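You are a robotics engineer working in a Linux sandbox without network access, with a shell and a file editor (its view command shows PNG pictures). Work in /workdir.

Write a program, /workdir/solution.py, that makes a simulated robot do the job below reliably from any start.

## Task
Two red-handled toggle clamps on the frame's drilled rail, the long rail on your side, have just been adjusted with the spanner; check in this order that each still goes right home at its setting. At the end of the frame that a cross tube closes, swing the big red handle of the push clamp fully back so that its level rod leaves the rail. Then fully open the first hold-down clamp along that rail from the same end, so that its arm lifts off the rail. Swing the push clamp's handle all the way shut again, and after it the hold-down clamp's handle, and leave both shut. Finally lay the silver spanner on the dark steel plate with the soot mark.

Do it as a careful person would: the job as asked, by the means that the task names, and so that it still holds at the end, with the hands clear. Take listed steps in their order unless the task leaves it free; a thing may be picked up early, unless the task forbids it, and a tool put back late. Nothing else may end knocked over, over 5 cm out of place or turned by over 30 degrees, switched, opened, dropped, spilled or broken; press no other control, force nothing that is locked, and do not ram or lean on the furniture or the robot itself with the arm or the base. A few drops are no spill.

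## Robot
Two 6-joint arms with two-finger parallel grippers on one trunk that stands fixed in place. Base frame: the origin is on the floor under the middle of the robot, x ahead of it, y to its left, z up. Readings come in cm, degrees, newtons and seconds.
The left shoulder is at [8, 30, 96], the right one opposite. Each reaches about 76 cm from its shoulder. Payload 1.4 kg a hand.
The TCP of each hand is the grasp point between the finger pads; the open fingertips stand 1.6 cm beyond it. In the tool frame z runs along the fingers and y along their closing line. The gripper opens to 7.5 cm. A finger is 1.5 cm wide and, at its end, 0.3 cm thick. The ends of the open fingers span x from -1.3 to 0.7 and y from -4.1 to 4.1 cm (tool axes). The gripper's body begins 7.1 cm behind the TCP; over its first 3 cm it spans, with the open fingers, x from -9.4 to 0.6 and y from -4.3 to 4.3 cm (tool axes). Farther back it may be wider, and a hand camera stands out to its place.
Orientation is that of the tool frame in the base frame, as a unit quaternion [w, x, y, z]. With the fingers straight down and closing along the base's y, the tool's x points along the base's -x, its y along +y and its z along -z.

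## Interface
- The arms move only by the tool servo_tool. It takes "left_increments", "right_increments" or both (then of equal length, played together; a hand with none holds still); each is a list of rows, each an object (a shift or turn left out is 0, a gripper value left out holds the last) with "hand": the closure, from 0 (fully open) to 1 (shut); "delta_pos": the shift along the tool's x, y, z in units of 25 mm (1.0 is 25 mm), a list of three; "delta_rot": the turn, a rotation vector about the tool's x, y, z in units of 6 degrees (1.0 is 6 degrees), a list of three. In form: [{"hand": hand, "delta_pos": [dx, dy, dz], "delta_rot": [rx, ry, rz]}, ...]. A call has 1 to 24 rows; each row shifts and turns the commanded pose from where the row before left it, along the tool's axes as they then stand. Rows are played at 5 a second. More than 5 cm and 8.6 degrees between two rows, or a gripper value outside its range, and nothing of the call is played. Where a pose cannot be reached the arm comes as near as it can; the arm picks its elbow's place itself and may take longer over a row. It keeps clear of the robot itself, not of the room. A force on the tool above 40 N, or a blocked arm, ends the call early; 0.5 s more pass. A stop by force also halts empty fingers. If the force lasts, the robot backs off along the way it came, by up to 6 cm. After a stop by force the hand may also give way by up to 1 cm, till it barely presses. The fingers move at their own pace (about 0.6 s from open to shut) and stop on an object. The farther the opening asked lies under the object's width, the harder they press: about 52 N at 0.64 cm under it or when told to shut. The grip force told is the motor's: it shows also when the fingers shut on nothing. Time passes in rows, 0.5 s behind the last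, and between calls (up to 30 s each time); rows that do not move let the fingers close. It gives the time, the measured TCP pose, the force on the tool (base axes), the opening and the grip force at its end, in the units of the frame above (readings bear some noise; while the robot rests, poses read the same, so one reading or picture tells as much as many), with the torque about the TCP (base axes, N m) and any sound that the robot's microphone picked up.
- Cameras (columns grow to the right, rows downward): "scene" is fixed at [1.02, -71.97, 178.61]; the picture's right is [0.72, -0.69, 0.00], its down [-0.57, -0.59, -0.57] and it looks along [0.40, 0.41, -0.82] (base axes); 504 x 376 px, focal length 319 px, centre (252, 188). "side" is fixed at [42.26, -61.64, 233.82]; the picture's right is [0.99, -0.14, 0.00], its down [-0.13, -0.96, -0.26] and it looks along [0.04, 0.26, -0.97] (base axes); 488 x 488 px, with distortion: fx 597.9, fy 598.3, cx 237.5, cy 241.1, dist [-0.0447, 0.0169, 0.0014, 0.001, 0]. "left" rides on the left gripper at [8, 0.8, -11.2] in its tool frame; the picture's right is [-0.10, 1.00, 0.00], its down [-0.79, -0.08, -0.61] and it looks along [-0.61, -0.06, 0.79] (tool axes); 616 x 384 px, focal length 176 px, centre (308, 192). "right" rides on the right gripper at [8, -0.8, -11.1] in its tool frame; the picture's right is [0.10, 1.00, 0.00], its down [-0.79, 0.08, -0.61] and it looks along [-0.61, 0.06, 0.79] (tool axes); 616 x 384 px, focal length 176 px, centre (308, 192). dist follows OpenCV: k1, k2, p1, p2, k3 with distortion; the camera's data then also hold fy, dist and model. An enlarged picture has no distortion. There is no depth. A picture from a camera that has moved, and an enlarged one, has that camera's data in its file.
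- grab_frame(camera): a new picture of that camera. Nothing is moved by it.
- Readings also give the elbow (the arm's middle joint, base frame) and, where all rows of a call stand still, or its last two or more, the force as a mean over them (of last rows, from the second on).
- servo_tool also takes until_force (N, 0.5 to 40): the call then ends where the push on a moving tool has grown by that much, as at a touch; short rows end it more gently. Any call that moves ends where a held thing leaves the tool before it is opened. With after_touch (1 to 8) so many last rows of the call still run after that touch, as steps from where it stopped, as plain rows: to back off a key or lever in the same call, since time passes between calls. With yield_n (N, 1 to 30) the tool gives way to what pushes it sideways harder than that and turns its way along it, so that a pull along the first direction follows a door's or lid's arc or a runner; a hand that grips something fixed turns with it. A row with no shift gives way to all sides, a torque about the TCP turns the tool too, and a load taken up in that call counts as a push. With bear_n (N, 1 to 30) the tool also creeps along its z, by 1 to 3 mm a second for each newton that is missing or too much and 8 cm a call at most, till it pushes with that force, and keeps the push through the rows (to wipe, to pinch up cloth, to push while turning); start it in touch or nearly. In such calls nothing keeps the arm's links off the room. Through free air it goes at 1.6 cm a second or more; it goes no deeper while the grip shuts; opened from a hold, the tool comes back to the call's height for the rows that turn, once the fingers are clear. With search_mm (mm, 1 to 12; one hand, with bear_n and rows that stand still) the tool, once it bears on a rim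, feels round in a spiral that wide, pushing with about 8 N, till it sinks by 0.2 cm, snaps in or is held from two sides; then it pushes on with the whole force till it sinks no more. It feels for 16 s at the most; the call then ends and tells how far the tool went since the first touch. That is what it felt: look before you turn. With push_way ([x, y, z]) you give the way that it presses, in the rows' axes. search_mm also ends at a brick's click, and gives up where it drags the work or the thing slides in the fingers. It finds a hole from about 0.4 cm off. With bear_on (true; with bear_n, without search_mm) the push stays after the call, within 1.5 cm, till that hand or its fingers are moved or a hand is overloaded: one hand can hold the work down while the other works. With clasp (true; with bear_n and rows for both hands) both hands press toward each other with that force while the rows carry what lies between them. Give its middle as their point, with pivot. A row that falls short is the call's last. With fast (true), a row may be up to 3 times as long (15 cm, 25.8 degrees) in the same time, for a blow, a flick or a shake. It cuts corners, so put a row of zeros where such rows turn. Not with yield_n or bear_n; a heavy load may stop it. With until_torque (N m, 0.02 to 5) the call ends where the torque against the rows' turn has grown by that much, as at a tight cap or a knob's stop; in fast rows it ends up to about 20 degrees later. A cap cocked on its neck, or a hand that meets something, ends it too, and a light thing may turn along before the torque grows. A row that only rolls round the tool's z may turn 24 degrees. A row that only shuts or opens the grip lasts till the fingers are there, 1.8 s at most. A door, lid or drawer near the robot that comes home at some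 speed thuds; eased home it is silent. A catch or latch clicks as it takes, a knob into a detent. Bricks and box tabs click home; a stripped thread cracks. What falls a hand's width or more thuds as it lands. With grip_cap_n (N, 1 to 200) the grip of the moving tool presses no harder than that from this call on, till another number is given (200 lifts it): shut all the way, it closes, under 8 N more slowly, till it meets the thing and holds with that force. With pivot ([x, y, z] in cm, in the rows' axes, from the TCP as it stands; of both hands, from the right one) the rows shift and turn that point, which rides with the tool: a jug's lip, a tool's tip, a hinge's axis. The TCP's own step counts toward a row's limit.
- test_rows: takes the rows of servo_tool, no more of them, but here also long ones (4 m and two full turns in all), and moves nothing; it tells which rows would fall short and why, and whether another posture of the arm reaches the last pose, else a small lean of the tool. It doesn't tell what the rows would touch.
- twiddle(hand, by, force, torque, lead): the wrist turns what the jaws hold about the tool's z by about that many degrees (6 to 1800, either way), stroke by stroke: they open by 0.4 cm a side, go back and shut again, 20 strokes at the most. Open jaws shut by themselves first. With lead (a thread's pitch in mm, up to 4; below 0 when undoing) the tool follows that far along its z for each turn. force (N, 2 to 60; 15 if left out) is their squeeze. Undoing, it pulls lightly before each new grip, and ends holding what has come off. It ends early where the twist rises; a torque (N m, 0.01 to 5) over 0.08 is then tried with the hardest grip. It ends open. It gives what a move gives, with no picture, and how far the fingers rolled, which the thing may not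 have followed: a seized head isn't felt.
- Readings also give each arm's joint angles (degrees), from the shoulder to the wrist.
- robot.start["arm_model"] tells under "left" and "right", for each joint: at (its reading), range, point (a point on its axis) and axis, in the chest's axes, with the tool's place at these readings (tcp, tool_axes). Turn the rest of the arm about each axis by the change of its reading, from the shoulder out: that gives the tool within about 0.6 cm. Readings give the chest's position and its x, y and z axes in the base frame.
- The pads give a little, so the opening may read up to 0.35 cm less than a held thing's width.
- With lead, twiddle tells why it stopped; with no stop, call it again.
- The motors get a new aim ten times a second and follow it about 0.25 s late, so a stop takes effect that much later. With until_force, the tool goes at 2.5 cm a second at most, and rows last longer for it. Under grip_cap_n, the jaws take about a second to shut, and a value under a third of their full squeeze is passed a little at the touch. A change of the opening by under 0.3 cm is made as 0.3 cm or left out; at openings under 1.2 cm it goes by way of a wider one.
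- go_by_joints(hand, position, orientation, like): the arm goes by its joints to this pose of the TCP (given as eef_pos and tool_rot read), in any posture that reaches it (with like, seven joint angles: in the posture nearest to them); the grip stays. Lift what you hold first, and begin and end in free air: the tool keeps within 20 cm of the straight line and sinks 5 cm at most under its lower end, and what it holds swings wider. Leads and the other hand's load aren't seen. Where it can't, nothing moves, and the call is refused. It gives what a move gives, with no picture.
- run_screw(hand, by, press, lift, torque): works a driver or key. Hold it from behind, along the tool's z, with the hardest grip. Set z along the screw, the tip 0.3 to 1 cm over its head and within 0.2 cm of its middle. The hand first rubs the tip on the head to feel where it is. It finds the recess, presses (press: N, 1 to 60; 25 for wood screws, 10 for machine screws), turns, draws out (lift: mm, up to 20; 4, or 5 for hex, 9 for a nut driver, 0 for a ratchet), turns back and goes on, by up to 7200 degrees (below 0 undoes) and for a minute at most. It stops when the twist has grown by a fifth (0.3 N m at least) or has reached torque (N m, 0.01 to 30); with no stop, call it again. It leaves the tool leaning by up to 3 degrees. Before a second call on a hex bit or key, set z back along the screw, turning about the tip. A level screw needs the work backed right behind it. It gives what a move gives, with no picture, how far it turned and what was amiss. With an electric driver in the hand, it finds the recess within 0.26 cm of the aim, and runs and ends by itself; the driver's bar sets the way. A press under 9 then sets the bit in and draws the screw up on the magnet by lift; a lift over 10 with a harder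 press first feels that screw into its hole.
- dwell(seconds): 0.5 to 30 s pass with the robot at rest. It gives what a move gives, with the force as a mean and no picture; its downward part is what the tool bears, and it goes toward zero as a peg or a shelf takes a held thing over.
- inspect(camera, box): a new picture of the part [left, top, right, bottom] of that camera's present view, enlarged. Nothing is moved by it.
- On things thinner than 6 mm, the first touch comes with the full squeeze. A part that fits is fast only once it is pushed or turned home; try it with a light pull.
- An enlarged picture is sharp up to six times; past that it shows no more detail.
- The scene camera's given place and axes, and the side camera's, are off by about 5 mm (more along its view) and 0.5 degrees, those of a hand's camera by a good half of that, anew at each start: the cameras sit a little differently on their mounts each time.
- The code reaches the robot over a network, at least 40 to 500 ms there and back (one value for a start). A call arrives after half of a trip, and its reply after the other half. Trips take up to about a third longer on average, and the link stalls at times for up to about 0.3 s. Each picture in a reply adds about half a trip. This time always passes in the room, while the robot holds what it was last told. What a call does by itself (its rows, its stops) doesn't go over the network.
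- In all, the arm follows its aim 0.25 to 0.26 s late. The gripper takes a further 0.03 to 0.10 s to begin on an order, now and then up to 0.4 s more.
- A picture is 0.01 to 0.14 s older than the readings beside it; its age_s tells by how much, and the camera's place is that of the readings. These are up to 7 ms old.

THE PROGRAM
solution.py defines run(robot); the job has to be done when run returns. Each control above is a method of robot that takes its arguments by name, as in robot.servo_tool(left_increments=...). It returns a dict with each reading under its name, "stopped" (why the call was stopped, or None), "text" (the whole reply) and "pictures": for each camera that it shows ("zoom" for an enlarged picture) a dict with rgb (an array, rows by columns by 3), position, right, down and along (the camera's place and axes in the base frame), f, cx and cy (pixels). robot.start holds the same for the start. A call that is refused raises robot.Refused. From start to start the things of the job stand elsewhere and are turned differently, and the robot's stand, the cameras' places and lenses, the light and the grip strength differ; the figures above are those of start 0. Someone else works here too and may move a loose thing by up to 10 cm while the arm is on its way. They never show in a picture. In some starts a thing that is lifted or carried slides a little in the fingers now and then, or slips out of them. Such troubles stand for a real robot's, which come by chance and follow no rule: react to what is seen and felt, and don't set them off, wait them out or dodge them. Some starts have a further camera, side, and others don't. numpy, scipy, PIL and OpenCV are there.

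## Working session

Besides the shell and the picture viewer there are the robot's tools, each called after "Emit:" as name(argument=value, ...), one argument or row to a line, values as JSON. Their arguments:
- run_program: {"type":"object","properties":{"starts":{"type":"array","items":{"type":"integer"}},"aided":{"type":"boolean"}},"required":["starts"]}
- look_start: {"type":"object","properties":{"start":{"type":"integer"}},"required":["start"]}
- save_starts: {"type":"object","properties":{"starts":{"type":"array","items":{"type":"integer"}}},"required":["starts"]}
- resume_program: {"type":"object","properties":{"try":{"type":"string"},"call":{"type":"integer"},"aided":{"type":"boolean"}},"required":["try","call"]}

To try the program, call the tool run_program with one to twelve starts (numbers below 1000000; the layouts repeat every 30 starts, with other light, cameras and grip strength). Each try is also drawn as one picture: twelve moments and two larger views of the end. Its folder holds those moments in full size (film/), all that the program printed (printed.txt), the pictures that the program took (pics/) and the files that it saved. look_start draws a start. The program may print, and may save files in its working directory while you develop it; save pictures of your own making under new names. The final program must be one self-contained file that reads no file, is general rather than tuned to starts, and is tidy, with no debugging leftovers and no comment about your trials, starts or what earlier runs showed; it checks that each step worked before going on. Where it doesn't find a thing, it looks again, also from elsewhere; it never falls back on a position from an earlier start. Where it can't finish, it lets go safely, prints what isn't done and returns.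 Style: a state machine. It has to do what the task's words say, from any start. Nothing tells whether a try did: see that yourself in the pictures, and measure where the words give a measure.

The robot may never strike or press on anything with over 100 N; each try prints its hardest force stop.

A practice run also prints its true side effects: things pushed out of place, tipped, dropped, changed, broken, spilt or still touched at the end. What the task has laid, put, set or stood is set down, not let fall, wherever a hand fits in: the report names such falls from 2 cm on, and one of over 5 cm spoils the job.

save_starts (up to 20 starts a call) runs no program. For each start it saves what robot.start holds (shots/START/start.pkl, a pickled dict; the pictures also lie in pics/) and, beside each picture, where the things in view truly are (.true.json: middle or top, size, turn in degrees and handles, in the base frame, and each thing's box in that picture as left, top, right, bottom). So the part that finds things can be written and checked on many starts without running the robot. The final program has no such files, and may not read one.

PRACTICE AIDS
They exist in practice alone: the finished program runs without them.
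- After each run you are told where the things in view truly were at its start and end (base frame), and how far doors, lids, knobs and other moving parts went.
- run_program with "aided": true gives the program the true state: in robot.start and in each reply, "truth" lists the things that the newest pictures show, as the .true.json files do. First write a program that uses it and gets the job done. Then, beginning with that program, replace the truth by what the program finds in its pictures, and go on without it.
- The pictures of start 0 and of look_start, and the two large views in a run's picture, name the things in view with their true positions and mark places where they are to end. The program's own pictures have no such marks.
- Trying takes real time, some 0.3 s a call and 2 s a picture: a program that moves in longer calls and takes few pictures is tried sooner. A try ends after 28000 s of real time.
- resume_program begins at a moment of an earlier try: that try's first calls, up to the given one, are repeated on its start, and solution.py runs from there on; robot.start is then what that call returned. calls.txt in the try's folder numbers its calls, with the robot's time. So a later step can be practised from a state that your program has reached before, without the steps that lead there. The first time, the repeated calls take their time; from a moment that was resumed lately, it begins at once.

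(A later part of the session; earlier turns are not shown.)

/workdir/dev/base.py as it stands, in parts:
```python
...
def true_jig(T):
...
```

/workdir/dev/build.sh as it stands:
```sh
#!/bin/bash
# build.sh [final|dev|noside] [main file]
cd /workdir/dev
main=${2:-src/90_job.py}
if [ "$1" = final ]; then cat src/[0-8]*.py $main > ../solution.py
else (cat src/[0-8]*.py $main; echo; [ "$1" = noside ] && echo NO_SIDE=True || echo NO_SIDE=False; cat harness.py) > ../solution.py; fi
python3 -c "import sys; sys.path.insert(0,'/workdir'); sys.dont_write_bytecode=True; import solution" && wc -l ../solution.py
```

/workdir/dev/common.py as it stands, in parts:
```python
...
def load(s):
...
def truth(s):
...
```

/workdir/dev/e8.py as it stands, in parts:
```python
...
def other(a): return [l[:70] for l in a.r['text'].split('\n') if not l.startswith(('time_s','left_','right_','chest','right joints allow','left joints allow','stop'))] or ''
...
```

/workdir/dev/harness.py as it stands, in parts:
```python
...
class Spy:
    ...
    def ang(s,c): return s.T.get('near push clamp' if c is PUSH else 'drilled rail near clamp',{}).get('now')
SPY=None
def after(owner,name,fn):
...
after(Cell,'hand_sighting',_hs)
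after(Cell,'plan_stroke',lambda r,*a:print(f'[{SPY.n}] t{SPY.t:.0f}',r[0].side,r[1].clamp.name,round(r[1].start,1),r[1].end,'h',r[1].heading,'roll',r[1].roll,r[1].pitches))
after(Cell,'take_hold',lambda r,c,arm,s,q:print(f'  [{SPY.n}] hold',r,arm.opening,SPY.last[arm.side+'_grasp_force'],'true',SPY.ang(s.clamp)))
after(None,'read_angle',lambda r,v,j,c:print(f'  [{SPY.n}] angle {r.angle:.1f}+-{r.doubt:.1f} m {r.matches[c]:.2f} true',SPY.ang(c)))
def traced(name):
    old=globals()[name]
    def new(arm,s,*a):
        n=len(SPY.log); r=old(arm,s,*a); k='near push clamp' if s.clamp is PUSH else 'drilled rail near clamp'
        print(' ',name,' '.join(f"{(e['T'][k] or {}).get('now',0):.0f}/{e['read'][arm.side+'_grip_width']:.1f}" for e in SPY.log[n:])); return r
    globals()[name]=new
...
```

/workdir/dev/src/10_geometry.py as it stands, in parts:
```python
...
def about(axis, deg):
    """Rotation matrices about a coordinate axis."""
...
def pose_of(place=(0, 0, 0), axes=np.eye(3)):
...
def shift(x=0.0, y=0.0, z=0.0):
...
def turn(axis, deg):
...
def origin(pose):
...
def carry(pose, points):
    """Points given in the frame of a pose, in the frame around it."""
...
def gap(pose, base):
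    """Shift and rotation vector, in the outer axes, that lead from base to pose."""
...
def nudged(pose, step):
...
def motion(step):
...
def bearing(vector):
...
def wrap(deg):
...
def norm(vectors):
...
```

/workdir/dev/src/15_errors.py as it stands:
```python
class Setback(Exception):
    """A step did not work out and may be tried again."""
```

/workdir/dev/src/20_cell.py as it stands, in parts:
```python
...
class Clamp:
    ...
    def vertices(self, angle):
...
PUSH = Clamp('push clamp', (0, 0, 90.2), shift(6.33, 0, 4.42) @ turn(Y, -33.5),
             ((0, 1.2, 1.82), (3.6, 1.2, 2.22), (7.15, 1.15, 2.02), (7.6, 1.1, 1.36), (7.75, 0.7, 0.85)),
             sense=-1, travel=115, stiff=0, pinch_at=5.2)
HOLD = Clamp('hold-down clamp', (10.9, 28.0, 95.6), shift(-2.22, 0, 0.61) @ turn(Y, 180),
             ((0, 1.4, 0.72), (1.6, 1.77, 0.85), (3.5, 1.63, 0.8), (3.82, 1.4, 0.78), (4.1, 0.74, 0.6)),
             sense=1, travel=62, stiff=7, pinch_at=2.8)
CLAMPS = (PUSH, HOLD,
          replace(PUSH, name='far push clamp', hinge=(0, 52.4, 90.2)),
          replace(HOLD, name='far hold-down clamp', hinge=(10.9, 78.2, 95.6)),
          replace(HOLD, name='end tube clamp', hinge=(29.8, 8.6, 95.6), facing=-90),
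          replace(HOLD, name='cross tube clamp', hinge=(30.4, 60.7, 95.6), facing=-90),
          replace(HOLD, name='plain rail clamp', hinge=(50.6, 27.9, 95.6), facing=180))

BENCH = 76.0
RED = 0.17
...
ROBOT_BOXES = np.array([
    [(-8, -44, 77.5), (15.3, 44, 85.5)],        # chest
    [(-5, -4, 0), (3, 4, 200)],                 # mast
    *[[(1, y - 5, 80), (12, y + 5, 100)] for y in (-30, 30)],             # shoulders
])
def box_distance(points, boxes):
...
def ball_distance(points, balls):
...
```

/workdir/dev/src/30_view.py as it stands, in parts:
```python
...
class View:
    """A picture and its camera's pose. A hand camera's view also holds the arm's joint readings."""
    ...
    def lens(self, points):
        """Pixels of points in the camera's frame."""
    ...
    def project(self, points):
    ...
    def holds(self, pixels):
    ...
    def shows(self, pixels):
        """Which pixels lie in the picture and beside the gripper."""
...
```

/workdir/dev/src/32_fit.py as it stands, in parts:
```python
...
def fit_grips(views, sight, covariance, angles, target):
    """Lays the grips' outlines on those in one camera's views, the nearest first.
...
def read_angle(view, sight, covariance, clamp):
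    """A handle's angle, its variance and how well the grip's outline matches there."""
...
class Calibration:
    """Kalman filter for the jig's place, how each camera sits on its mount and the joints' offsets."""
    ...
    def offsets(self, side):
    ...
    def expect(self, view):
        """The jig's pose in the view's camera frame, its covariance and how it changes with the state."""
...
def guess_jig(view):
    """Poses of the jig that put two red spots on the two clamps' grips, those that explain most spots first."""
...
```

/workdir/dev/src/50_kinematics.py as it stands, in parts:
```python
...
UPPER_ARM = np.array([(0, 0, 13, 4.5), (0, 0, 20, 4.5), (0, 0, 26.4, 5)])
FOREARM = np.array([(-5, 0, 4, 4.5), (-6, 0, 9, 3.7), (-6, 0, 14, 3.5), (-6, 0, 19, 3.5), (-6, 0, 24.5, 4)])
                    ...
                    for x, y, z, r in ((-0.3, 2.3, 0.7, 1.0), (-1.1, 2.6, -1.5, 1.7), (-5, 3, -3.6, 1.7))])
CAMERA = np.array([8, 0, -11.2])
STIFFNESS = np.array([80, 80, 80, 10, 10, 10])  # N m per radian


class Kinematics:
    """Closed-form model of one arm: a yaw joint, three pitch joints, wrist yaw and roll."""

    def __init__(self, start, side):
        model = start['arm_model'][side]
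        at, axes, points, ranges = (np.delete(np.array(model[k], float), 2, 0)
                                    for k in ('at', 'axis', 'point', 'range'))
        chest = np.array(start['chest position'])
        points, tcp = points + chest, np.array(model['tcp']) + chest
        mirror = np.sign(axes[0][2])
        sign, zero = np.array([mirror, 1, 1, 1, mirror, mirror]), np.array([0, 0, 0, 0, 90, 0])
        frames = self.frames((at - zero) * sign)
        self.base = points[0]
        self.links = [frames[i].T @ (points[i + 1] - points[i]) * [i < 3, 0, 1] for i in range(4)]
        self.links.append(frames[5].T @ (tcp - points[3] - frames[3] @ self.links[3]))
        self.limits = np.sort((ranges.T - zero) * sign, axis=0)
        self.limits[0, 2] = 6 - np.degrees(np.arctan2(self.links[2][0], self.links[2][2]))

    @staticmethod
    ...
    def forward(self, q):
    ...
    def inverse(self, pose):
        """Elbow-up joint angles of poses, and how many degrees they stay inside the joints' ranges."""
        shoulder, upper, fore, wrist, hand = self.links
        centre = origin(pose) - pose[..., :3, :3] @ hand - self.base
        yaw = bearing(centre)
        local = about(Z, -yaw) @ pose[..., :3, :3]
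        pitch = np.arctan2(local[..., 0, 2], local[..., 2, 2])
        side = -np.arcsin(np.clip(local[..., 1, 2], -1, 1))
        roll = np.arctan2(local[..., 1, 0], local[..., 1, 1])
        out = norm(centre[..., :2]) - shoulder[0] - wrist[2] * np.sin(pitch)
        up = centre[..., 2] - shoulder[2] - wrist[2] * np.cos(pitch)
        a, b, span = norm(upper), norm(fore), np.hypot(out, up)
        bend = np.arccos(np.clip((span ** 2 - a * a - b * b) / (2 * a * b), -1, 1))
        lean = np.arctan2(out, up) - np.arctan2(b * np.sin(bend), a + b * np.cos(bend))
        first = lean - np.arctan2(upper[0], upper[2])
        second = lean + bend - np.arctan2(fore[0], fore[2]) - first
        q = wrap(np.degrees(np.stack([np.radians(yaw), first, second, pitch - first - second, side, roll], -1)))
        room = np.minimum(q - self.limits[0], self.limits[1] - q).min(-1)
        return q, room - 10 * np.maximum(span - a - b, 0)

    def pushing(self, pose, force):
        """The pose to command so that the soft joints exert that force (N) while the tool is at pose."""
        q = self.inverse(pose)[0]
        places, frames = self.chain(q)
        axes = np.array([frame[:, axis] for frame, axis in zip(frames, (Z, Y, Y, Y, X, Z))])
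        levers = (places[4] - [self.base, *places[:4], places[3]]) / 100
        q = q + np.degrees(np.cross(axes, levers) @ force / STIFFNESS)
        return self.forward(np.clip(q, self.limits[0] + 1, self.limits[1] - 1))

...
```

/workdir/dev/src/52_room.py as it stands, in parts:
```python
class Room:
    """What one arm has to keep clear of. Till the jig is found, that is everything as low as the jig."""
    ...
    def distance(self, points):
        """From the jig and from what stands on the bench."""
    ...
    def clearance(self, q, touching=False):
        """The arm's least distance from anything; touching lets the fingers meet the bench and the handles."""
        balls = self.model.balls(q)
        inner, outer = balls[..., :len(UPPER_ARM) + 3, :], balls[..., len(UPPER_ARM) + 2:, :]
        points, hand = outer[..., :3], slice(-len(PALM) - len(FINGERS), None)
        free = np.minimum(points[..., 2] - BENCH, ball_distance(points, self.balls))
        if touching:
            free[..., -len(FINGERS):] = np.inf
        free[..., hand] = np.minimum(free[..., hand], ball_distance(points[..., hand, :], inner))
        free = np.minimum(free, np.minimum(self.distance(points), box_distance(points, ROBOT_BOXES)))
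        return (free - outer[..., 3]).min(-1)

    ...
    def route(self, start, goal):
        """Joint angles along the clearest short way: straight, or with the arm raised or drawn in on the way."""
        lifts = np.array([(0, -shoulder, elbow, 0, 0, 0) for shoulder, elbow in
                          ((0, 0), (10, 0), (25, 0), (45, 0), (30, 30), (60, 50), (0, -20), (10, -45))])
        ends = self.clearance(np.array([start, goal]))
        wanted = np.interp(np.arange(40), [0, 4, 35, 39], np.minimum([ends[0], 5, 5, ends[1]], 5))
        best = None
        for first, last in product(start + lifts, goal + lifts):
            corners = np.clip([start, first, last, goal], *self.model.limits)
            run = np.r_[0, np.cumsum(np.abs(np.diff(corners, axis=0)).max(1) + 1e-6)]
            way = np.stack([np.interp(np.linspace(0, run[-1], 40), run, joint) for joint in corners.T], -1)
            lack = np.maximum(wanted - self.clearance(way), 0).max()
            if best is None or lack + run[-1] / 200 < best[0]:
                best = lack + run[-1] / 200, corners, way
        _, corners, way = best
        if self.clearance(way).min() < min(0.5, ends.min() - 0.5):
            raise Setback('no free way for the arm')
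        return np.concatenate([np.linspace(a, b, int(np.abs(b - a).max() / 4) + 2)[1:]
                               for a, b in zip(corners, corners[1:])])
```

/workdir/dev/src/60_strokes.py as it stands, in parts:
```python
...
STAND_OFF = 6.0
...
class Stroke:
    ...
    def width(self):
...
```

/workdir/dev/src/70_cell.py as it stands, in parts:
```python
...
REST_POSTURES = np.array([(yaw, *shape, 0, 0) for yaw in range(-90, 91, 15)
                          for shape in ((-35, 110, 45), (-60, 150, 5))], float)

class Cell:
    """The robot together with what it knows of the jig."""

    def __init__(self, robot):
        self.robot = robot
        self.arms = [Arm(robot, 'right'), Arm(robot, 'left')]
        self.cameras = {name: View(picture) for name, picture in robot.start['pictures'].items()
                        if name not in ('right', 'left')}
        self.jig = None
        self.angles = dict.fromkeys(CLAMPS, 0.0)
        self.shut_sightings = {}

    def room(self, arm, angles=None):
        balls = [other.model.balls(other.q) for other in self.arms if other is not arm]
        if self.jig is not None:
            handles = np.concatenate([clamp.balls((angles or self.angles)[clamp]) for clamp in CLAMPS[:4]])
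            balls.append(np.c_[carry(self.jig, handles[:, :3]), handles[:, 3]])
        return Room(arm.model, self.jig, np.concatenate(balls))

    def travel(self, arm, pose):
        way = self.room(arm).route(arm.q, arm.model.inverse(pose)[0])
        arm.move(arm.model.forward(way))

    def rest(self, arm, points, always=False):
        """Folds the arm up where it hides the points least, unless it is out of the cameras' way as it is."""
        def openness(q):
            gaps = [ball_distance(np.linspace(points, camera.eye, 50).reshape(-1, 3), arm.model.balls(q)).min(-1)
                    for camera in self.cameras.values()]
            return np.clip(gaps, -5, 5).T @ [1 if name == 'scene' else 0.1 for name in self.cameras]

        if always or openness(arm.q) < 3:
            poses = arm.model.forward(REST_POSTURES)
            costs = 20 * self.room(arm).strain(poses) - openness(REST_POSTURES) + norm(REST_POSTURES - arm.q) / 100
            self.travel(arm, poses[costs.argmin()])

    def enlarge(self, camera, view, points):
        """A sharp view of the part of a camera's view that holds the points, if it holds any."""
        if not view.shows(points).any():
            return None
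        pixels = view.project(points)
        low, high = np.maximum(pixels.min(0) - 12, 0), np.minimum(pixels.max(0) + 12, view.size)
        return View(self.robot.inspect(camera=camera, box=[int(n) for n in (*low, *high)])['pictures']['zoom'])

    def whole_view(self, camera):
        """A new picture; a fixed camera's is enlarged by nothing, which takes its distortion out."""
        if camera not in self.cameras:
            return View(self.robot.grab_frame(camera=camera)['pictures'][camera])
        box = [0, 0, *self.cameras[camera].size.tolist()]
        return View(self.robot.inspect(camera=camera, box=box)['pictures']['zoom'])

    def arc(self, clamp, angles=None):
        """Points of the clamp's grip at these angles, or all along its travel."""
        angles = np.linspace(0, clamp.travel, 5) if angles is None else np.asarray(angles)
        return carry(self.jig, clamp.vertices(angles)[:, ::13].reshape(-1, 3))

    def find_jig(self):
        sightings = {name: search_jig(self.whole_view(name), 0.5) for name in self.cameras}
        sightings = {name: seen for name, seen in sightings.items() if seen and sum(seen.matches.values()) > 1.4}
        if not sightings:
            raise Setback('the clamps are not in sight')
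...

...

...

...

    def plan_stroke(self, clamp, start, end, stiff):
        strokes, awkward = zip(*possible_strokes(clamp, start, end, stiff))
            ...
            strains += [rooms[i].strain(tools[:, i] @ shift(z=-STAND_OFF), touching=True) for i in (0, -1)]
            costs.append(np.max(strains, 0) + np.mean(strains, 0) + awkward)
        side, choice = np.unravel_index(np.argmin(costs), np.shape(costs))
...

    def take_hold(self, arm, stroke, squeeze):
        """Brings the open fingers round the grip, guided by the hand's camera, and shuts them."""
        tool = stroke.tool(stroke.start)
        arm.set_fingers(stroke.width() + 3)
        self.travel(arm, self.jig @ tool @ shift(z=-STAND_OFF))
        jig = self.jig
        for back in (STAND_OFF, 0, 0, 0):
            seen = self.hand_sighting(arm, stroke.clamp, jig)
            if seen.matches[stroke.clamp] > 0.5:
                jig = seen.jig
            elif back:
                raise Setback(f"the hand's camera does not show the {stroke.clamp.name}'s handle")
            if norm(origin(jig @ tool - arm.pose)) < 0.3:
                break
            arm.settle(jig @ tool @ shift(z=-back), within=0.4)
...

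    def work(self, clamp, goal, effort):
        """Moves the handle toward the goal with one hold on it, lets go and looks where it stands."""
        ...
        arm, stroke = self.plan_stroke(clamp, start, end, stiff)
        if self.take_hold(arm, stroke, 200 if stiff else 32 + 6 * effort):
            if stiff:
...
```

View /workdir/v/c.png

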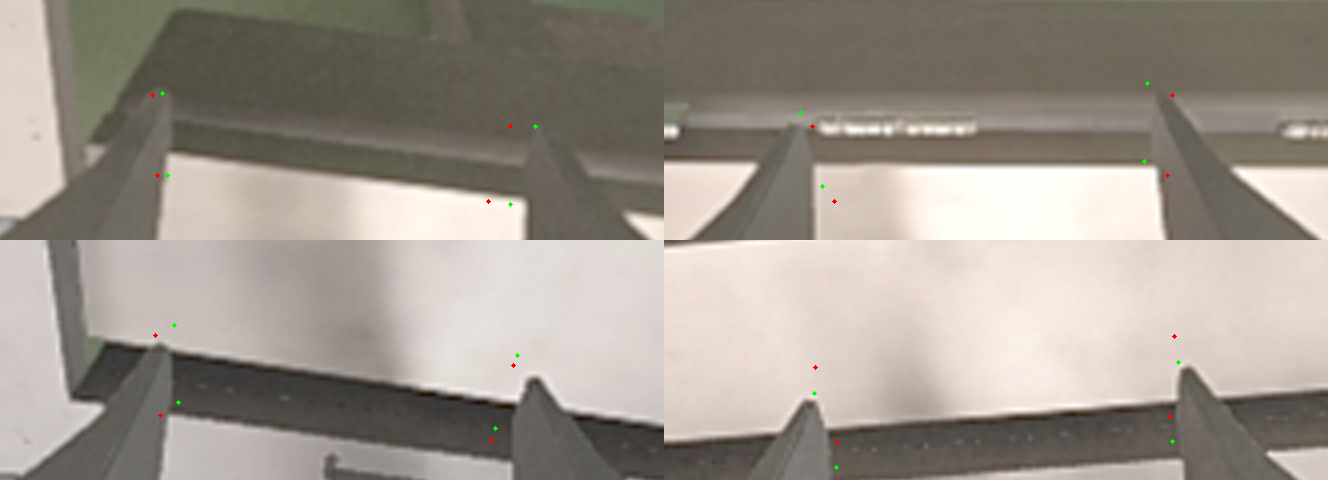

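```bash
cd /workdir/dev/src && python3 - <<'E'
def sub(f,pairs):
    s=open(f).read()
    for a,b in pairs:
        assert a in s,(f,a); s=s.replace(a,b)
    open(f,'w').write(s)
sub('50_kinematics.py',[("""        self.limits = np.sort((ranges.T - zero) * sign, axis=0)
        self.limits[0, 2] = 6 - np.degrees(np.arctan2(self.links[2][0], self.links[2][2]))
""","""        self.ranges = np.sort((ranges.T - zero) * sign, axis=0) + [[1], [-1]]
        self.ranges[0, 2] = LEAST_BEND - np.degrees(np.arctan2(self.links[2][0], self.links[2][2]))
        self.offsets = np.zeros(6)

    def limited(self, q):
        return np.clip(q, *self.ranges + self.offsets)
"""),
("np.minimum(q - self.limits[0], self.limits[1] - q)","np.minimum(q - self.offsets - self.ranges[0], self.ranges[1] + self.offsets - q)"),
("""        q = q + np.degrees(np.cross(axes, levers) @ force / STIFFNESS)
        return self.forward(np.clip(q, self.limits[0] + 1, self.limits[1] - 1))""","""        return self.forward(self.limited(q + np.degrees(np.cross(axes, levers) @ force / STIFFNESS)))"""),
("CAMERA = np.array([8, 0, -11.2])\n",""),
("# N m per radian\n","# N m per radian\nLEAST_BEND = 8\n"),
('wrist yaw and roll."""','wrist yaw and roll.\n\n    offsets are the true joint angles less their readings.\n    """')])
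sub('52_room.py',[("np.clip([start, first, last, goal], *self.model.limits)","self.model.limited(np.array([start, first, last, goal]))"),
("        return (free - outer[..., 3]).min(-1)","""        wrist = balls[..., len(UPPER_ARM) + len(FOREARM), :3] - self.model.base
        from_yaw_axis = (wrist * about(Z, q[..., 0])[..., X]).sum(-1)
        return np.minimum((free - outer[..., 3]).min(-1), from_yaw_axis - 4)""")])
E
cat > 54_arm.py <<'E'
class Arm:
    """Moves one arm. Poses are true ones, but for commanded, which is in terms of the readings."""

    def __init__(self, robot, side):
        self.robot, self.side = robot, side
        self.model = Kinematics(robot.start, side)
        self.commanded = self.read(robot.start)
        self.first_view = View(side, robot.start['pictures'][side], self.joints)
        self.camera = np.linalg.inv(self.commanded) @ self.first_view.given

    def read(self, reply):
        quaternion = np.roll(reply[f'{self.side}_tool_rot'], -1)
        pose = pose_of(reply[f'{self.side}_eef_pos'], Rotation.from_quat(quaternion).as_matrix())
        self.joints, self.opening = self.model.inverse(pose)[0], reply[f'{self.side}_grip_width']
        return pose

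    @property
    def q(self):
        return self.joints + self.model.offsets

    @property
    def pose(self):
        return self.model.forward(self.q)

    @property
    def aim(self):
        return self.model.forward(self.model.inverse(self.commanded)[0] + self.model.offsets)

    def servo(self, rows, **options):
        reply = self.robot.servo_tool(**{f'{self.side}_increments': rows}, **options)
        pose = self.read(reply)
        if reply['stopped']:
            self.commanded = pose
        return not reply['stopped']

    def play(self, poses, pace=4.5):
        """Commands the poses one after another, at most pace cm a row; tells whether all rows ran."""
        rows, trail = [], [self.commanded]
        for q in self.model.limited(self.model.inverse(np.array(poses))[0]):
            step = gap(self.model.forward(q - self.model.offsets), trail[-1])
            count = int(max(norm(step[:3]) / pace, norm(step[3:]) / min(4 * pace, 8))) + 1
            for _ in range(count):
                inward = trail[-1][:3, :3].T / count
                rows.append({'delta_pos': (inward @ step[:3] / 2.5).tolist(),
                             'delta_rot': (inward @ step[3:] / 6).tolist()})
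                trail.append(nudged(trail[-1], step / count))
        for first in range(0, len(rows), 24):
            if not self.servo(rows[first:first + 24]):
                return False
            self.commanded = trail[min(first + 24, len(rows))]
        return True

    def move(self, poses, pace=4.5):
        if not self.play(poses, pace):
            raise Setback(f'the {self.side} arm was stopped on its way')

    def settle(self, pose, within=0.2):
        """Goes straight to a pose nearby, and makes up for what friction and sag leave undone."""
        for attempt in range(5):
            miss = gap(pose, self.pose)
            aim = nudged(self.aim, miss * (0.8 if attempt else 1))
            if norm(miss[:3]) < within and norm(miss[3:]) < 10 * within or norm(origin(aim - pose)) > 2:
                return
            self.move([aim], pace=1.2)

    def touch_down(self, pose):
        """Lowers the tool onto the surface expected at the pose, till the arm no longer follows."""
        self.settle(shift(z=1.5) @ pose, within=0.3)
        heights = [self.pose[2, 3]]
        while len(heights) < 14 and heights[-1] > pose[2, 3] - 1.2:
            self.move([shift(z=-0.35) @ self.aim])
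            heights.append(self.pose[2, 3])
            if len(heights) > 4 and heights[-3] - heights[-1] < 0.2:
                return

    def set_fingers(self, opening, force=200):
        self.servo([{'hand': 1 - opening / 7.5}, {}, {}], grip_cap_n=force)

    def relax(self):
        """Takes the load off whatever the hand holds or presses on."""
        self.play([self.pose], pace=2)


E
cat > 65_transfer.py <<'E'
# ---------------------------------------------------------------------------------------------
# Moving the spanner
# ---------------------------------------------------------------------------------------------

CARRY_HEIGHT = 3.0
HOVER_HEIGHT = 6.0
SPANNER_SPINE = np.linspace((-9.2, 0, 0.5), (9.2, 0, 0.5), 7)


@dataclass
class Transfer:
    """A grip on the spanner (the tool's pose in its frame) and the spanner's poses on its way."""
    grip: np.ndarray
    way: np.ndarray
    cost: float


def spanner_grips():
    """Grips across the shank and how awkward each is. Leaning the hand and gripping off the middle add reach."""
    end, lean, behind = np.array(list(product((0, 180), (-25, -12, 0, 12, 22, 30, 36, 42), (-3, 0, 2, 4, 5.5)))).T
    grips = turn(Z, end) @ shift(-behind) @ turn(Y, 180 - lean) @ shift(-0.2, 0, -1.6)
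    return grips, (lean / 70) ** 2 + (behind / 8) ** 2


def crowding(room, poses):
    """Like Room.strain, for the spanner itself."""
    points = carry(poses, SPANNER_SPINE)
    free = np.minimum(room.distance(points), box_distance(points, ROBOT_BOXES)).min(-1)
    return np.clip(1 - (free - 1) / 3, 0, 2) ** 2


def carrying_way(room, grip, start, end):
    """The cost and poses of a low way that stays over the bench and clear of what lies on it."""
    to_jig = np.linalg.inv(room.jig)
    first, last = (np.r_[origin(pose), bearing(pose[:3, X])] for pose in to_jig @ [start, end])
    twist, high = wrap(last[3] - first[3]), BENCH + CARRY_HEIGHT
    ways, costs = [], []
    for turned, share, ahead, inward, drawn in product((twist, twist - np.copysign(360, twist)), (0, 0.5, 1),
                                                       (0.2, 0.5, 0.8), (5, 9, 13), (0, 5)):
        via = np.array([first[0] + ahead * (last[0] - first[0]), BENCH_EDGE - inward, high, first[3] + share * turned])
        out = first[:2] + drawn * (via - first)[:2] / norm((via - first)[:2])
        corners = [(*out, first[2] + 0.3, first[3]), (*out, high, first[3]), via, (*last[:2], high, first[3] + turned)]
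        x, y, z, yaw = np.concatenate([corners[:1], *np.linspace(corners[1:3], corners[2:], 10, axis=1)]).T
        ways.append(room.jig @ shift(x, y, z) @ turn(Z, yaw))
        costs.append(np.hypot(np.diff(x), np.diff(y)).sum() / 150 + drawn / 15 + abs(inward - 9) / 100)
    ways = np.array(ways)
    crowded = crowding(room, ways[:, 1:])
    costs = costs + room.strain(ways @ grip, touching=True).max(1) + crowded.max(1) + crowded.mean(1)
    return costs.min(), np.r_[[start], ways[costs.argmin()], [end]]


def plan_transfer(room, spanner, targets, drawbacks):
    """The best way to bring the spanner to one of the target poses with a single grip, if there is one."""
    def strain(poses, height):
        return np.maximum(room.strain(poses, touching=True), room.strain(shift(z=height) @ poses, touching=True))

    grips, awkward = spanner_grips()
    picking = strain(spanner @ grips, HOVER_HEIGHT)
    twists = np.abs(wrap(bearing(targets[:, :3, X]) - bearing(spanner[:3, X])))
    options = []
    for grip, cost in zip(grips[picking < 1], (picking + awkward)[picking < 1]):
        placing = strain(targets @ grip, CARRY_HEIGHT)
        costs = np.where(placing < 1, cost + placing + drawbacks + crowding(room, targets) + twists / 900, np.inf)
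        options.append((costs.min(), grip, targets[costs.argmin()]))
    plans = []
    for cost, grip, target in sorted(options, key=lambda option: option[0])[:10]:
        detour, way = carrying_way(room, grip, spanner, target)
        if np.isfinite(cost) and room.strain(way @ grip, touching=True).max() < 1:
            plans.append(Transfer(grip, way, cost + detour / 2))
    return min(plans, key=lambda plan: plan.cost, default=None)


def onto_plate(room, spanner, plate):
    """A transfer to the plate's middle, lengthwise if it can be; a far plate may be met a little short."""
    short, yaw = np.array(list(product((0, 1, 2), range(0, 360, 10)))).T
    back = (room.model.base - origin(plate)) * [1, 1, 0]
    targets = pose_of(short[:, None] * back / norm(back)) @ plate @ turn(Z, yaw)
    return plan_transfer(room, spanner, targets, (short / 2.5) ** 2 + 0.2 * np.sin(np.radians(yaw)) ** 2)


def onto_open_bench(room, spanner, plate):
    """A transfer to where the hand has room for another grip, with the spanner pointing away from the arm."""
    along, inward, yaw = np.array(list(product(range(-36, 9, 3), (7, 10, 13), range(0, 360, 20)))).T
    targets = room.jig @ shift(along, BENCH_EDGE - inward, BENCH) @ turn(Z, yaw)
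    reach = origin(targets) - room.model.base
    drawbacks = (((norm(reach[:, :2]) - 48) / 12) ** 2 + 2 * (norm(origin(targets - plate)) < 19)
                 + 2 * np.sin(np.radians(bearing(targets[:, :3, X]) - bearing(reach))) ** 2)
    return plan_transfer(room, spanner, targets[drawbacks < 3], drawbacks[drawbacks < 3])


E
sed -i 's/^BENCH = 76.0/BENCH = 76.0\nBENCH_EDGE = -12.5/' 20_cell.py
cd .. && cat > tt.py <<'E'
from base import *
class R:
    def __init__(s,st): s.start=st
def P(t,z): return shift(*t['centre'][:2],z)@turn(Z,t['yaw'])
def desc(room,t,pl):
    if t is None: return 'NONE'
    g=t.grip; lean=np.degrees(np.arccos(-g[2,2]))*np.sign(-g[2,0]); tip=origin(g@shift(.2,0,1.6)); q,r=room.model.inverse(t.way@g)
    pts=carry(t.way[2:],SPANNER_SPINE); free=np.minimum(room.distance(pts),box_distance(pts,ROBOT_BOXES)).min()
    return f'c{t.cost:.2f} lean {lean:.0f} off {abs(tip[0]):.0f} short {norm(origin(t.way[-1]-pl)):.0f} skew {abs(wrap(2*(bearing(t.way[-1][:3,0])-bearing(pl[:3,0]))))/2:.0f} turn {wrap(np.diff(bearing(t.way[:,:3,0]))).sum():.0f} room {r.min():.0f} clr {room.clearance(q,True).min():.1f} sp {free:.1f} draw {norm(origin(t.way[1]-t.way[0])):.0f}'
t0=time.time()
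for s in range(30):
    T=truth(s); c=Cell(R(load(s))); c.calibration=Calibration(true_jig(T),[],{}); c.arms[1].joints=np.array([0,-35,110,45,0,0.]); room=c.room(c.arms[0])
    sp,pl=P(T['spanner'],76),P(T['wide test plate'],76.4); t=onto_plate(room,sp,pl); o=desc(room,t,pl)
    if t is None or t.cost>1.6:
        m=onto_open_bench(room,sp,pl); o+='\n     via '+desc(room,m,pl)+' | '+desc(room,onto_plate(room,m.way[-1],pl),pl)
    print(s,o)
print(time.time()-t0)
E
python3 - <<'E'
s=open('src/70_cell.py').read()
a=s.index('class Cell:'); b=s.index('    def plan_stroke'); c=s.index('    def take_hold'); d=s.index('    def work(')
s=s[:a]+'''class Cell:
    """The robot together with what it knows of the jig."""

    def __init__(self, robot):
        self.robot = robot
        self.arms = [Arm(robot, 'right'), Arm(robot, 'left')]
        self.cameras = {name: View(name, picture) for name, picture in robot.start['pictures'].items()
                        if name not in ('right', 'left')}
        self.calibration = None
        self.calibrated = set()
        self.angles = dict.fromkeys(CLAMPS, 0.0)
        self.shut_sights = {}

    @property
    def jig(self):
        return self.calibration and self.calibration.jig()

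    # Getting about

    def room(self, arm, angles=None):
        balls = [other.model.balls(other.q) for other in self.arms if other is not arm]
        if self.calibration:
            handles = np.concatenate([clamp.balls((angles or self.angles)[clamp]) for clamp in CLAMPS[:4]])
            balls.append(np.c_[carry(self.jig, handles[:, :3]), handles[:, 3]])
        return Room(arm.model, self.jig, np.concatenate(balls))

    def travel(self, arm, pose):
        way = self.room(arm).route(arm.q, arm.model.inverse(pose)[0])
        arm.move(arm.model.forward(np.r_[way, way[-1:]]))

    def rest(self, arm, points, always=False):
        """Folds the arm up where it hides the points least, unless it is out of the cameras' way as it is."""
        def openness(q):
            lines = [np.linspace(points, origin(camera.pose), 50).reshape(-1, 3) for camera in self.cameras.values()]
            gaps = [np.clip(ball_distance(line, arm.model.balls(q)).min(-1), -5, 5) for line in lines]
            return sum(gap * (1 if name == 'scene' else 0.2) for name, gap in zip(self.cameras, gaps))

        if always or openness(arm.q) < 3:
            poses = arm.model.forward(REST_POSTURES)
            costs = 20 * self.room(arm).strain(poses) - openness(REST_POSTURES) + norm(REST_POSTURES - arm.q) / 100
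            self.travel(arm, poses[costs.argmin()])

    def viewpoints(self, arm, points):
        """For each of LOOKING_POSTURES, the hand camera's place and which of the points it shows."""
        cameras, view = arm.model.forward(LOOKING_POSTURES) @ arm.camera, arm.first_view
        seen = carry(np.linalg.inv(cameras), points)
        inside = view.holds(view.lens(seen * [1.25, 1.25, 1])) & view.shows(view.lens(seen) + [0, 0.08 * view.f])
        return origin(cameras), inside & (seen[..., 2] > 8)

    def take_viewpoint(self, arm, merits):
        postures = LOOKING_POSTURES[np.argsort(-merits)[:500]]
        postures = postures[self.room(arm).clearance(postures) > 5]
        if not len(postures):
            raise Setback(f'the {self.side} hand has no place to look from')
        self.travel(arm, arm.model.forward(postures[0]))

    # Taking pictures

    def view_of(self, name, picture):
        view = View(name, picture, next((arm.joints for arm in self.arms if arm.side == name), None))
        if self.calibration:
            view.pose = self.calibration.camera(view)
        return view

    def whole_view(self, name):
        """A new picture; a fixed camera's is taken as an enlargement, which has no distortion."""
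        if name not in self.cameras:
            return self.view_of(name, self.robot.grab_frame(camera=name)['pictures'][name])
        box = [0, 0, *self.cameras[name].size.tolist()]
        return self.view_of(name, self.robot.inspect(camera=name, box=box)['pictures']['zoom'])

    def enlarge(self, view, points):
        """A sharp view of the part of a camera's view that holds the points; none if it holds none."""
        pixels = view.project(points)
        if not view.holds(pixels).any():
            return []
        low, high = np.maximum(pixels.min(0) - 15, 0), np.minimum(pixels.max(0) + 15, view.size)
        reply = self.robot.inspect(camera=view.name, box=[int(n) for n in (*low, *high)])
        return [self.view_of(view.name, reply['pictures']['zoom'])]

    def grip_points(self, clamp, angles=None):
        """Points of the clamp's grip at these angles, or all along its travel."""
        angles = np.linspace(0, clamp.travel, 5) if angles is None else np.atleast_1d(angles)
        return carry(self.jig, clamp.vertices(angles)[:, [0, 3, 24, 27, 36]].reshape(-1, 3))

    # Learning where things are

    def observe(self, views, least, target=None):
        matches = self.calibration.observe(views, self.angles, least, target)
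        for arm in self.arms:
            arm.model.offsets = self.calibration.offsets(arm.side)
        return matches

    def find_jig(self, views):
        """Starts the calibration from the guess at the jig that matches most grips in the views."""
        best = 1.4
        for jig in [jig for view in views for jig in guess_jig(view)]:
            calibration = Calibration(jig, self.cameras, {arm.side: arm.model for arm in self.arms})
            score = sum(sum(calibration.observe([view], self.angles, 1.4).values()) for view in views)
            if score > best:
                best, self.calibration = score, calibration
        return self.calibration is not None

    def calibrate(self, arm):
        """Looks at the grips from postures that differ much, to learn the arm's offsets."""
        if arm in self.calibrated:
            return
        grips = np.array([self.grip_points(clamp, angle).mean(0) for clamp, angle in self.angles.items()])
        eyes, shown = self.viewpoints(arm, grips)
        ranges = np.where(shown, norm(grips - eyes[:, None]), np.inf)
        fitting = ((ranges < 65).sum(1) >= 4) & (ranges.min(1) < 28) & (eyes[:, 2] > grips[:, 2].max() + 6)
        novelty, good = 1 / (1 + norm(LOOKING_POSTURES - arm.q)) + shown.sum(1), 0
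        arm.set_fingers(2)
        for look in range(14):
            self.take_viewpoint(arm, fitting * novelty)
            view = self.whole_view(arm.side)
            good += any(self.observe([view], 2).values())
            if good == 8:
                break
            apart = norm((LOOKING_POSTURES - arm.q) * [2, 1, 1, 1, 1, 0.7])
            novelty = np.minimum(novelty, apart) if look else apart
        if good < 4:
            raise Setback(f"the {arm.side} hand's camera does not show the clamps where they should be")
        self.calibrated.add(arm)

    def note_shut_clamps(self):
        """Notes how each fixed camera sees the shut handles; later angles are measured from that."""
        for arm in self.arms:
            self.rest(arm, np.r_[self.grip_points(PUSH, 0), self.grip_points(HOLD, 0)])
        for camera, clamp in product(self.cameras.values(), (PUSH, HOLD)):
            for view in self.enlarge(camera, self.grip_points(clamp)):
                self.observe([view], 0.6, clamp)
                sight, covariance, _ = self.calibration.expect(view)
                covariance = block_diag(covariance, 0) + np.diag([0.1, 0.1, 0, 0, 0, 0, 0.01])
                fit = fit_grips([view], sight, covariance, {clamp: 0}, None)
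                if fit.matches[clamp] > 0.5:
                    self.shut_sights[view.name, clamp] = motion(fit.change) @ sight

    def measure(self, clamp, expected):
        """Looks how far the handle is open."""
        for arm in self.arms:
            self.rest(arm, self.grip_points(clamp, expected))
        steady = np.diag(np.repeat((0.03, 0.005), 3) ** 2)
        readings = [read_angle(view, self.shut_sights[name, clamp], steady, clamp)
                    for name, camera in self.cameras.items() if (name, clamp) in self.shut_sights
                    for view in self.enlarge(camera, self.grip_points(clamp))]
        readings = np.array([reading for reading in readings if reading[2] > 0.45])
        if not len(readings):
            raise Setback(f"the {clamp.name}'s handle is not in sight")
        self.angles[clamp] = float(np.clip(np.average(readings[:, 0], weights=1 / readings[:, 1]), 0, clamp.travel))
        return self.angles[clamp]

'''+s[b:c]+'''    def take_hold(self, arm, stroke, squeeze):
        """Brings the open fingers round the grip, checked by the hand's camera, and shuts them."""
        tool, clamp = stroke.tool(stroke.start), stroke.clamp
        arm.set_fingers(stroke.width() + 2.6)
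        self.travel(arm, self.jig @ tool @ shift(z=-STAND_OFF))
        view = self.whole_view(arm.side)
        self.observe([view] + self.enlarge(view, self.grip_points(clamp, stroke.start)), 0.6, clamp)
        arm.settle(self.jig @ tool @ shift(z=-STAND_OFF + 1), within=0.4)
        arm.settle(self.jig @ tool)
        self.enlarge(self.whole_view(arm.side), self.grip_points(clamp, stroke.start))  # DEV
        arm.set_fingers(0, squeeze)
        return abs(arm.opening - stroke.width()) < 0.6

'''+s[d:]
s=s.replace("        if self.take_hold(","        self.calibrate(arm)\n        if self.take_hold(").replace("np.mean(strains, 0) + awkward)","np.mean(strains, 0) + awkward + 0.1 * (arm not in self.calibrated))").replace("stroke.width() + 3)","stroke.width() + 2.6)")
s=s.replace("\n\nclass Cell:","LOOKING_POSTURES = np.random.default_rng(0).uniform((-80, -55, 30, -75, -75, -108), (80, 85, 160, 80, 75, 108),\n                                                    (40000, 6))\n\n\nclass Cell:")
open('src/70_cell.py','w').write(s)
E
python3 tt.py
```

```text
0 c1.17 lean 36 off 2 short 0 skew 0 turn 69 room 25 clr 1.0 sp 4.5 draw 5
1 c0.75 lean 42 off 2 short 0 skew 80 turn -5 room 22 clr 2.4 sp 9.8 draw 0
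2 c0.20 lean -12 off 0 short 0 skew 10 turn 75 room 14 clr 3.2 sp 3.7 draw 0
3 c0.30 lean 22 off 0 short 0 skew 40 turn 15 room 18 clr 5.8 sp 3.8 draw 0
4 c0.29 lean 22 off 0 short 0 skew 10 turn 72 room 34 clr 3.2 sp 4.0 draw 0
5 c1.65 lean 42 off 4 short 2 skew 60 turn -43 room 14 clr 2.2 sp 10.5 draw 0
     via c0.19 lean 22 off 0 short 28 skew 47 turn -56 room 32 clr 5.9 sp 7.1 draw 0 | c1.24 lean 42 off 6 short 1 skew 50 turn 3 room 16 clr 2.4 sp 6.4 draw 0
6 c0.31 lean 22 off 0 short 0 skew 10 turn 51 room 33 clr 6.1 sp 3.0 draw 0
7 c0.50 lean 22 off 0 short 0 skew 40 turn 67 room 27 clr 2.1 sp 3.8 draw 0
8 c0.44 lean 30 off 2 short 0 skew 50 turn 20 room 21 clr 3.6 sp 5.3 draw 0
9 c0.79 lean 42 off 3 short 0 skew 20 turn -67 room 18 clr 2.3 sp 6.3 draw 0
10 c0.25 lean 12 off 0 short 0 skew 20 turn 26 room 30 clr 3.0 sp 2.9 draw 0
11 c0.65 lean 30 off 0 short 0 skew 10 turn 135 room 26 clr 2.0 sp 4.3 draw 0
12 c0.98 lean -12 off 3 short 1 skew 10 turn -135 room 12 clr 1.9 sp 3.3 draw 0
13 c0.64 lean -12 off 3 short 0 skew 80 turn 102 room 15 clr 2.7 sp 3.3 draw 0
14 c1.27 lean 22 off 2 short 1 skew 30 turn 141 room 6 clr 2.3 sp 4.4 draw 0
15 c1.12 lean 36 off 3 short 1 skew 40 turn -48 room 12 clr 1.9 sp 6.5 draw 0
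16 c0.59 lean 36 off 0 short 0 skew 20 turn 54 room 28 clr 2.6 sp 2.9 draw 0
17 c0.64 lean -12 off 2 short 0 skew 70 turn -76 room 16 clr 2.5 sp 4.1 draw 5
18 c0.55 lean 30 off 3 short 0 skew 10 turn 7 room 18 clr 2.2 sp 4.0 draw 0
19 c0.43 lean 0 off 0 short 0 skew 10 turn 79 room 20 clr 3.8 sp 2.1 draw 0
20 c0.56 lean 36 off 0 short 0 skew 10 turn 102 room 13 clr 4.0 sp 5.1 draw 0
21 NONE
     via c0.33 lean 12 off 3 short 23 skew 38 turn -1 room 23 clr 2.6 sp 3.3 draw 0 | c1.72 lean 42 off 6 short 0 skew 40 turn 2 room 31 clr 0.8 sp 3.5 draw 5
22 c0.59 lean 30 off 0 short 0 skew 10 turn 111 room 16 clr 2.1 sp 4.4 draw 0
23 c0.93 lean 42 off 2 short 0 skew 70 turn 74 room 15 clr 2.4 sp 3.1 draw 0
24 c0.36 lean 22 off 2 short 0 skew 0 turn 77 room 20 clr 4.0 sp 4.3 draw 0
25 c1.13 lean 0 off 0 short 0 skew 10 turn 84 room 29 clr 0.3 sp 3.7 draw 5
26 c1.42 lean 42 off 6 short 0 skew 20 turn 78 room 16 clr 1.7 sp 5.0 draw 5
27 c0.41 lean 30 off 0 short 0 skew 10 turn 53 room 18 clr 3.8 sp 3.2 draw 0
28 c2.04 lean 42 off 3 short 2 skew 30 turn -36 room 15 clr 0.8 sp 6.9 draw 5
     via c0.17 lean 0 off 0 short 21 skew 35 turn -41 room 22 clr 3.1 sp 4.2 draw 0 | c0.45 lean 36 off 2 short 0 skew 20 turn 15 room 15 clr 4.0 sp 8.4 draw 0
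29 c1.72 lean 42 off 3 short 1 skew 50 turn -53 room 12 clr 0.9 sp 6.3 draw 5
     via c0.19 lean 0 off 0 short 21 skew 51 turn -52 room 19 clr 5.0 sp 4.9 draw 0 | c0.48 lean 36 off 2 short 0 skew 30 turn -21 room 16 clr 2.9 sp 9.1 draw 0
73.59961485862732
```

```bash
cd /workdir/dev && cat > ed.py <<'E'
def sub(f,*pairs):
    f='/workdir/dev/'+f; s=open(f).read()
    for a,b in zip(pairs[::2],pairs[1::2]):
        assert s.count(a)==1,(f,s.count(a),a); s=s.replace(a,b)
    open(f,'w').write(s)
def between(f,a,b,new):
    f='/workdir/dev/'+f; s=open(f).read(); i=s.index(a); j=s.index(b,i+1) if b else len(s)
    open(f,'w').write(s[:i]+new+s[j:])
E
python3 - <<'E'
from ed import *
sub('src/65_transfer.py',"""    end, lean, behind = np.array(list(product((0, 180), (-25, -12, 0, 12, 22, 30, 36, 42), (-3, 0, 2, 4, 5.5)))).T
""","""    leans, offsets = (-25, -12, 0, 12, 22, 30, 36, 42), (-5, -3, 0, 2, 4, 5.5)
    end, lean, behind = np.array(list(product((0, 180), leans, offsets))).T
""",
"""        corners = [(*out, first[2] + 0.3, first[3]), (*out, high, first[3]), via, (*last[:2], high, first[3] + turned)]
        x, y, z, yaw = np.concatenate([corners[:1], *np.linspace(corners[1:3], corners[2:], 10, axis=1)]).T
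""","""        lifted = (*out, first[2] + 0.3, first[3]) if covered else (*first[:2], high, first[3])
        corners = [(*out, high, first[3]), via, (*last[:2], high, first[3] + turned)]
        x, y, z, yaw = np.concatenate([[lifted], *np.linspace(corners[:2], corners[1:], 10, axis=1)]).T
""","    ways, costs = [], []\n","    covered = box_distance(carry(start, SPANNER_SPINE), ROBOT_BOXES).min() < 3\n    ways, costs = [], []\n",
'''"""The cost and poses of a low way that stays over the bench and clear of what lies on it."""''','''"""The cost and poses of a low way that stays over the bench and clear of what lies on it.

    A spanner that reaches under the robot's chest is drawn out before it is lifted.
    """''')
sub('src/70_cell.py',"f'the {self.side} hand has no","f'the {arm.side} hand has no",
"    # Taking pictures\n",'''    def peer(self, arm, points, earlier=()):
        """Brings the hand's camera close over the points, away from where it stood at earlier looks."""
        eyes, shown = self.viewpoints(arm, points)
        lines = eyes - points.mean(0)
        merits = (5 * shown.mean(1) + 3 * lines[:, 2] / norm(lines) - np.abs(norm(lines) - 26) / 20
                  - norm(LOOKING_POSTURES - arm.q) / 400 - sum(norm(eyes - eye) < 12 for eye in earlier))
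        self.take_viewpoint(arm, merits)
        return self.whole_view(arm.side)

    # Taking pictures
''')
between('harness.py','def _hs',"after(Cell,'plan_stroke'",'''def _ob(r,cell,views,least,target=None):
    if target or VERBOSE: print(f'  [{SPY.n}] obs',views[0].name,' '.join(f'{m:.1f}'.replace('0.','.') for m in r.values()),cell.calibration.state[:3])
after(Cell,'observe',_ob); VERBOSE=False; SHOWN=set()
def _cal(r,cell,arm):
    if arm not in SHOWN: SHOWN.add(arm); print(f'[{SPY.n}] t{SPY.t:.0f} cal',arm.side,cell.calibration.state[:3],cell.calibration.state[cell.calibration.slots[arm.side]].round(1))
after(Cell,'calibrate',_cal)
''')
between('harness.py',"after(None,'read_angle'","def traced","""after(None,'read_angle',lambda r,v,j,k,c:print(f'  [{SPY.n}] angle {v.name} {r[0]:.1f}+-{r[1]**.5:.1f} m {r[2]:.2f} true',SPY.ang(c)))
""")
E
cat > m3.py <<'E'
def run(robot):
    cell=Cell(robot)
    for arm in cell.arms:
        arm.move([shift(z=max(0,99-arm.pose[2,3]))@arm.pose])
    for arm in cell.arms:
        cell.rest(arm,np.array([[60,-20,90.]]),True)
    cell.find_jig([cell.whole_view(n) for n in cell.cameras]); print(cell.calibration.state[:3])
    arm=cell.arms[0]
    cell.calibrate(arm)
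    cell.note_shut_clamps()
    for clamp,goal in ((PUSH,115),(HOLD,62),(PUSH,0),(HOLD,0)):
        for k in range(4):
            if abs(cell.work(clamp,goal,max(0,k-1))-goal)<3: break
    def P(n,z): t=robot.T[n]; return shift(*t['centre'][:2],z)@turn(Z,t['yaw'])
    def around(p,r): return origin(p)+r*np.array([(1,1,0),(1,-1,0),(-1,1,0),(-1,-1,0),(0,0,0)])
    def show(tag): t=robot.T['spanner']; print(f'[{robot.n}]',tag,origin(arm.pose@shift(.2,0,1.6)),'lead',origin(arm.aim-arm.pose),'w',arm.opening,t['centre'],t['yaw'],t.get('tilt'))
    cell.rest(arm,carry(cell.jig,np.array([(-30,-22,76),(-10,-22,76),(8,-22,76)])))
    for c in cell.cameras.values():
        for u in (-28,-4): cell.enlarge(c,around(cell.jig@shift(u,-22,76),22))
    cell.enlarge(cell.peer(arm,around(P('wide test plate',76),9)),around(P('wide test plate',76),13))
    for k in range(3):
        cell.enlarge(cell.peer(arm,around(P('spanner',76),10)),around(P('spanner',76),13))
        sp,pl=P('spanner',76),P('wide test plate',76.4); room=cell.room(arm)
        if norm(origin(sp-pl))<3: break
        t=onto_plate(room,sp,pl)
        if t is None or t.cost>1.5 and k==0: t=onto_open_bench(room,sp,pl)
        print('lean',np.degrees(np.arccos(-t.grip[2,2])).round(),origin(t.grip@shift(.2,0,1.6)),'to',origin(t.way[-1]),bearing(t.way[-1][:3,0]))
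        W=t.way@t.grip
        arm.set_fingers(4.5); cell.travel(arm,shift(z=HOVER_HEIGHT)@W[0]); cell.whole_view('right'); show('hover')
        n=len(robot.log); arm.touch_down(W[0]); print([e['read']['right_eef_pos'][2] for e in robot.log[n:]]); show('down')
        arm.set_fingers(0); show('grip')
        if arm.opening>0.6:
            arm.settle(W[1],.5); cell.whole_view('right'); show('lift')
            bias=gap(arm.aim,W[1])*[0,0,1,0,0,0]
            n=len(robot.log); ok=arm.play(nudged(W[2:-1],bias*0),pace=1.5); show('carried')
            if ok:
                arm.settle(W[-2],.4); cell.whole_view('right')
                n=len(robot.log); arm.touch_down(W[-1]); print([e['read']['right_eef_pos'][2] for e in robot.log[n:]]); show('set')
        arm.set_fingers(4.5); show('open')
        arm.move([shift(z=1.5)@arm.pose,shift(z=3)@arm.pose@shift(z=-4)],pace=1.2)
    cell.rest(arm,around(pl,5),True)
    for c in cell.cameras.values(): cell.enlarge(c,around(pl,16))
    show('end')
E
./build.sh dev m3.py
```

```text
1104 ../solution.py
```

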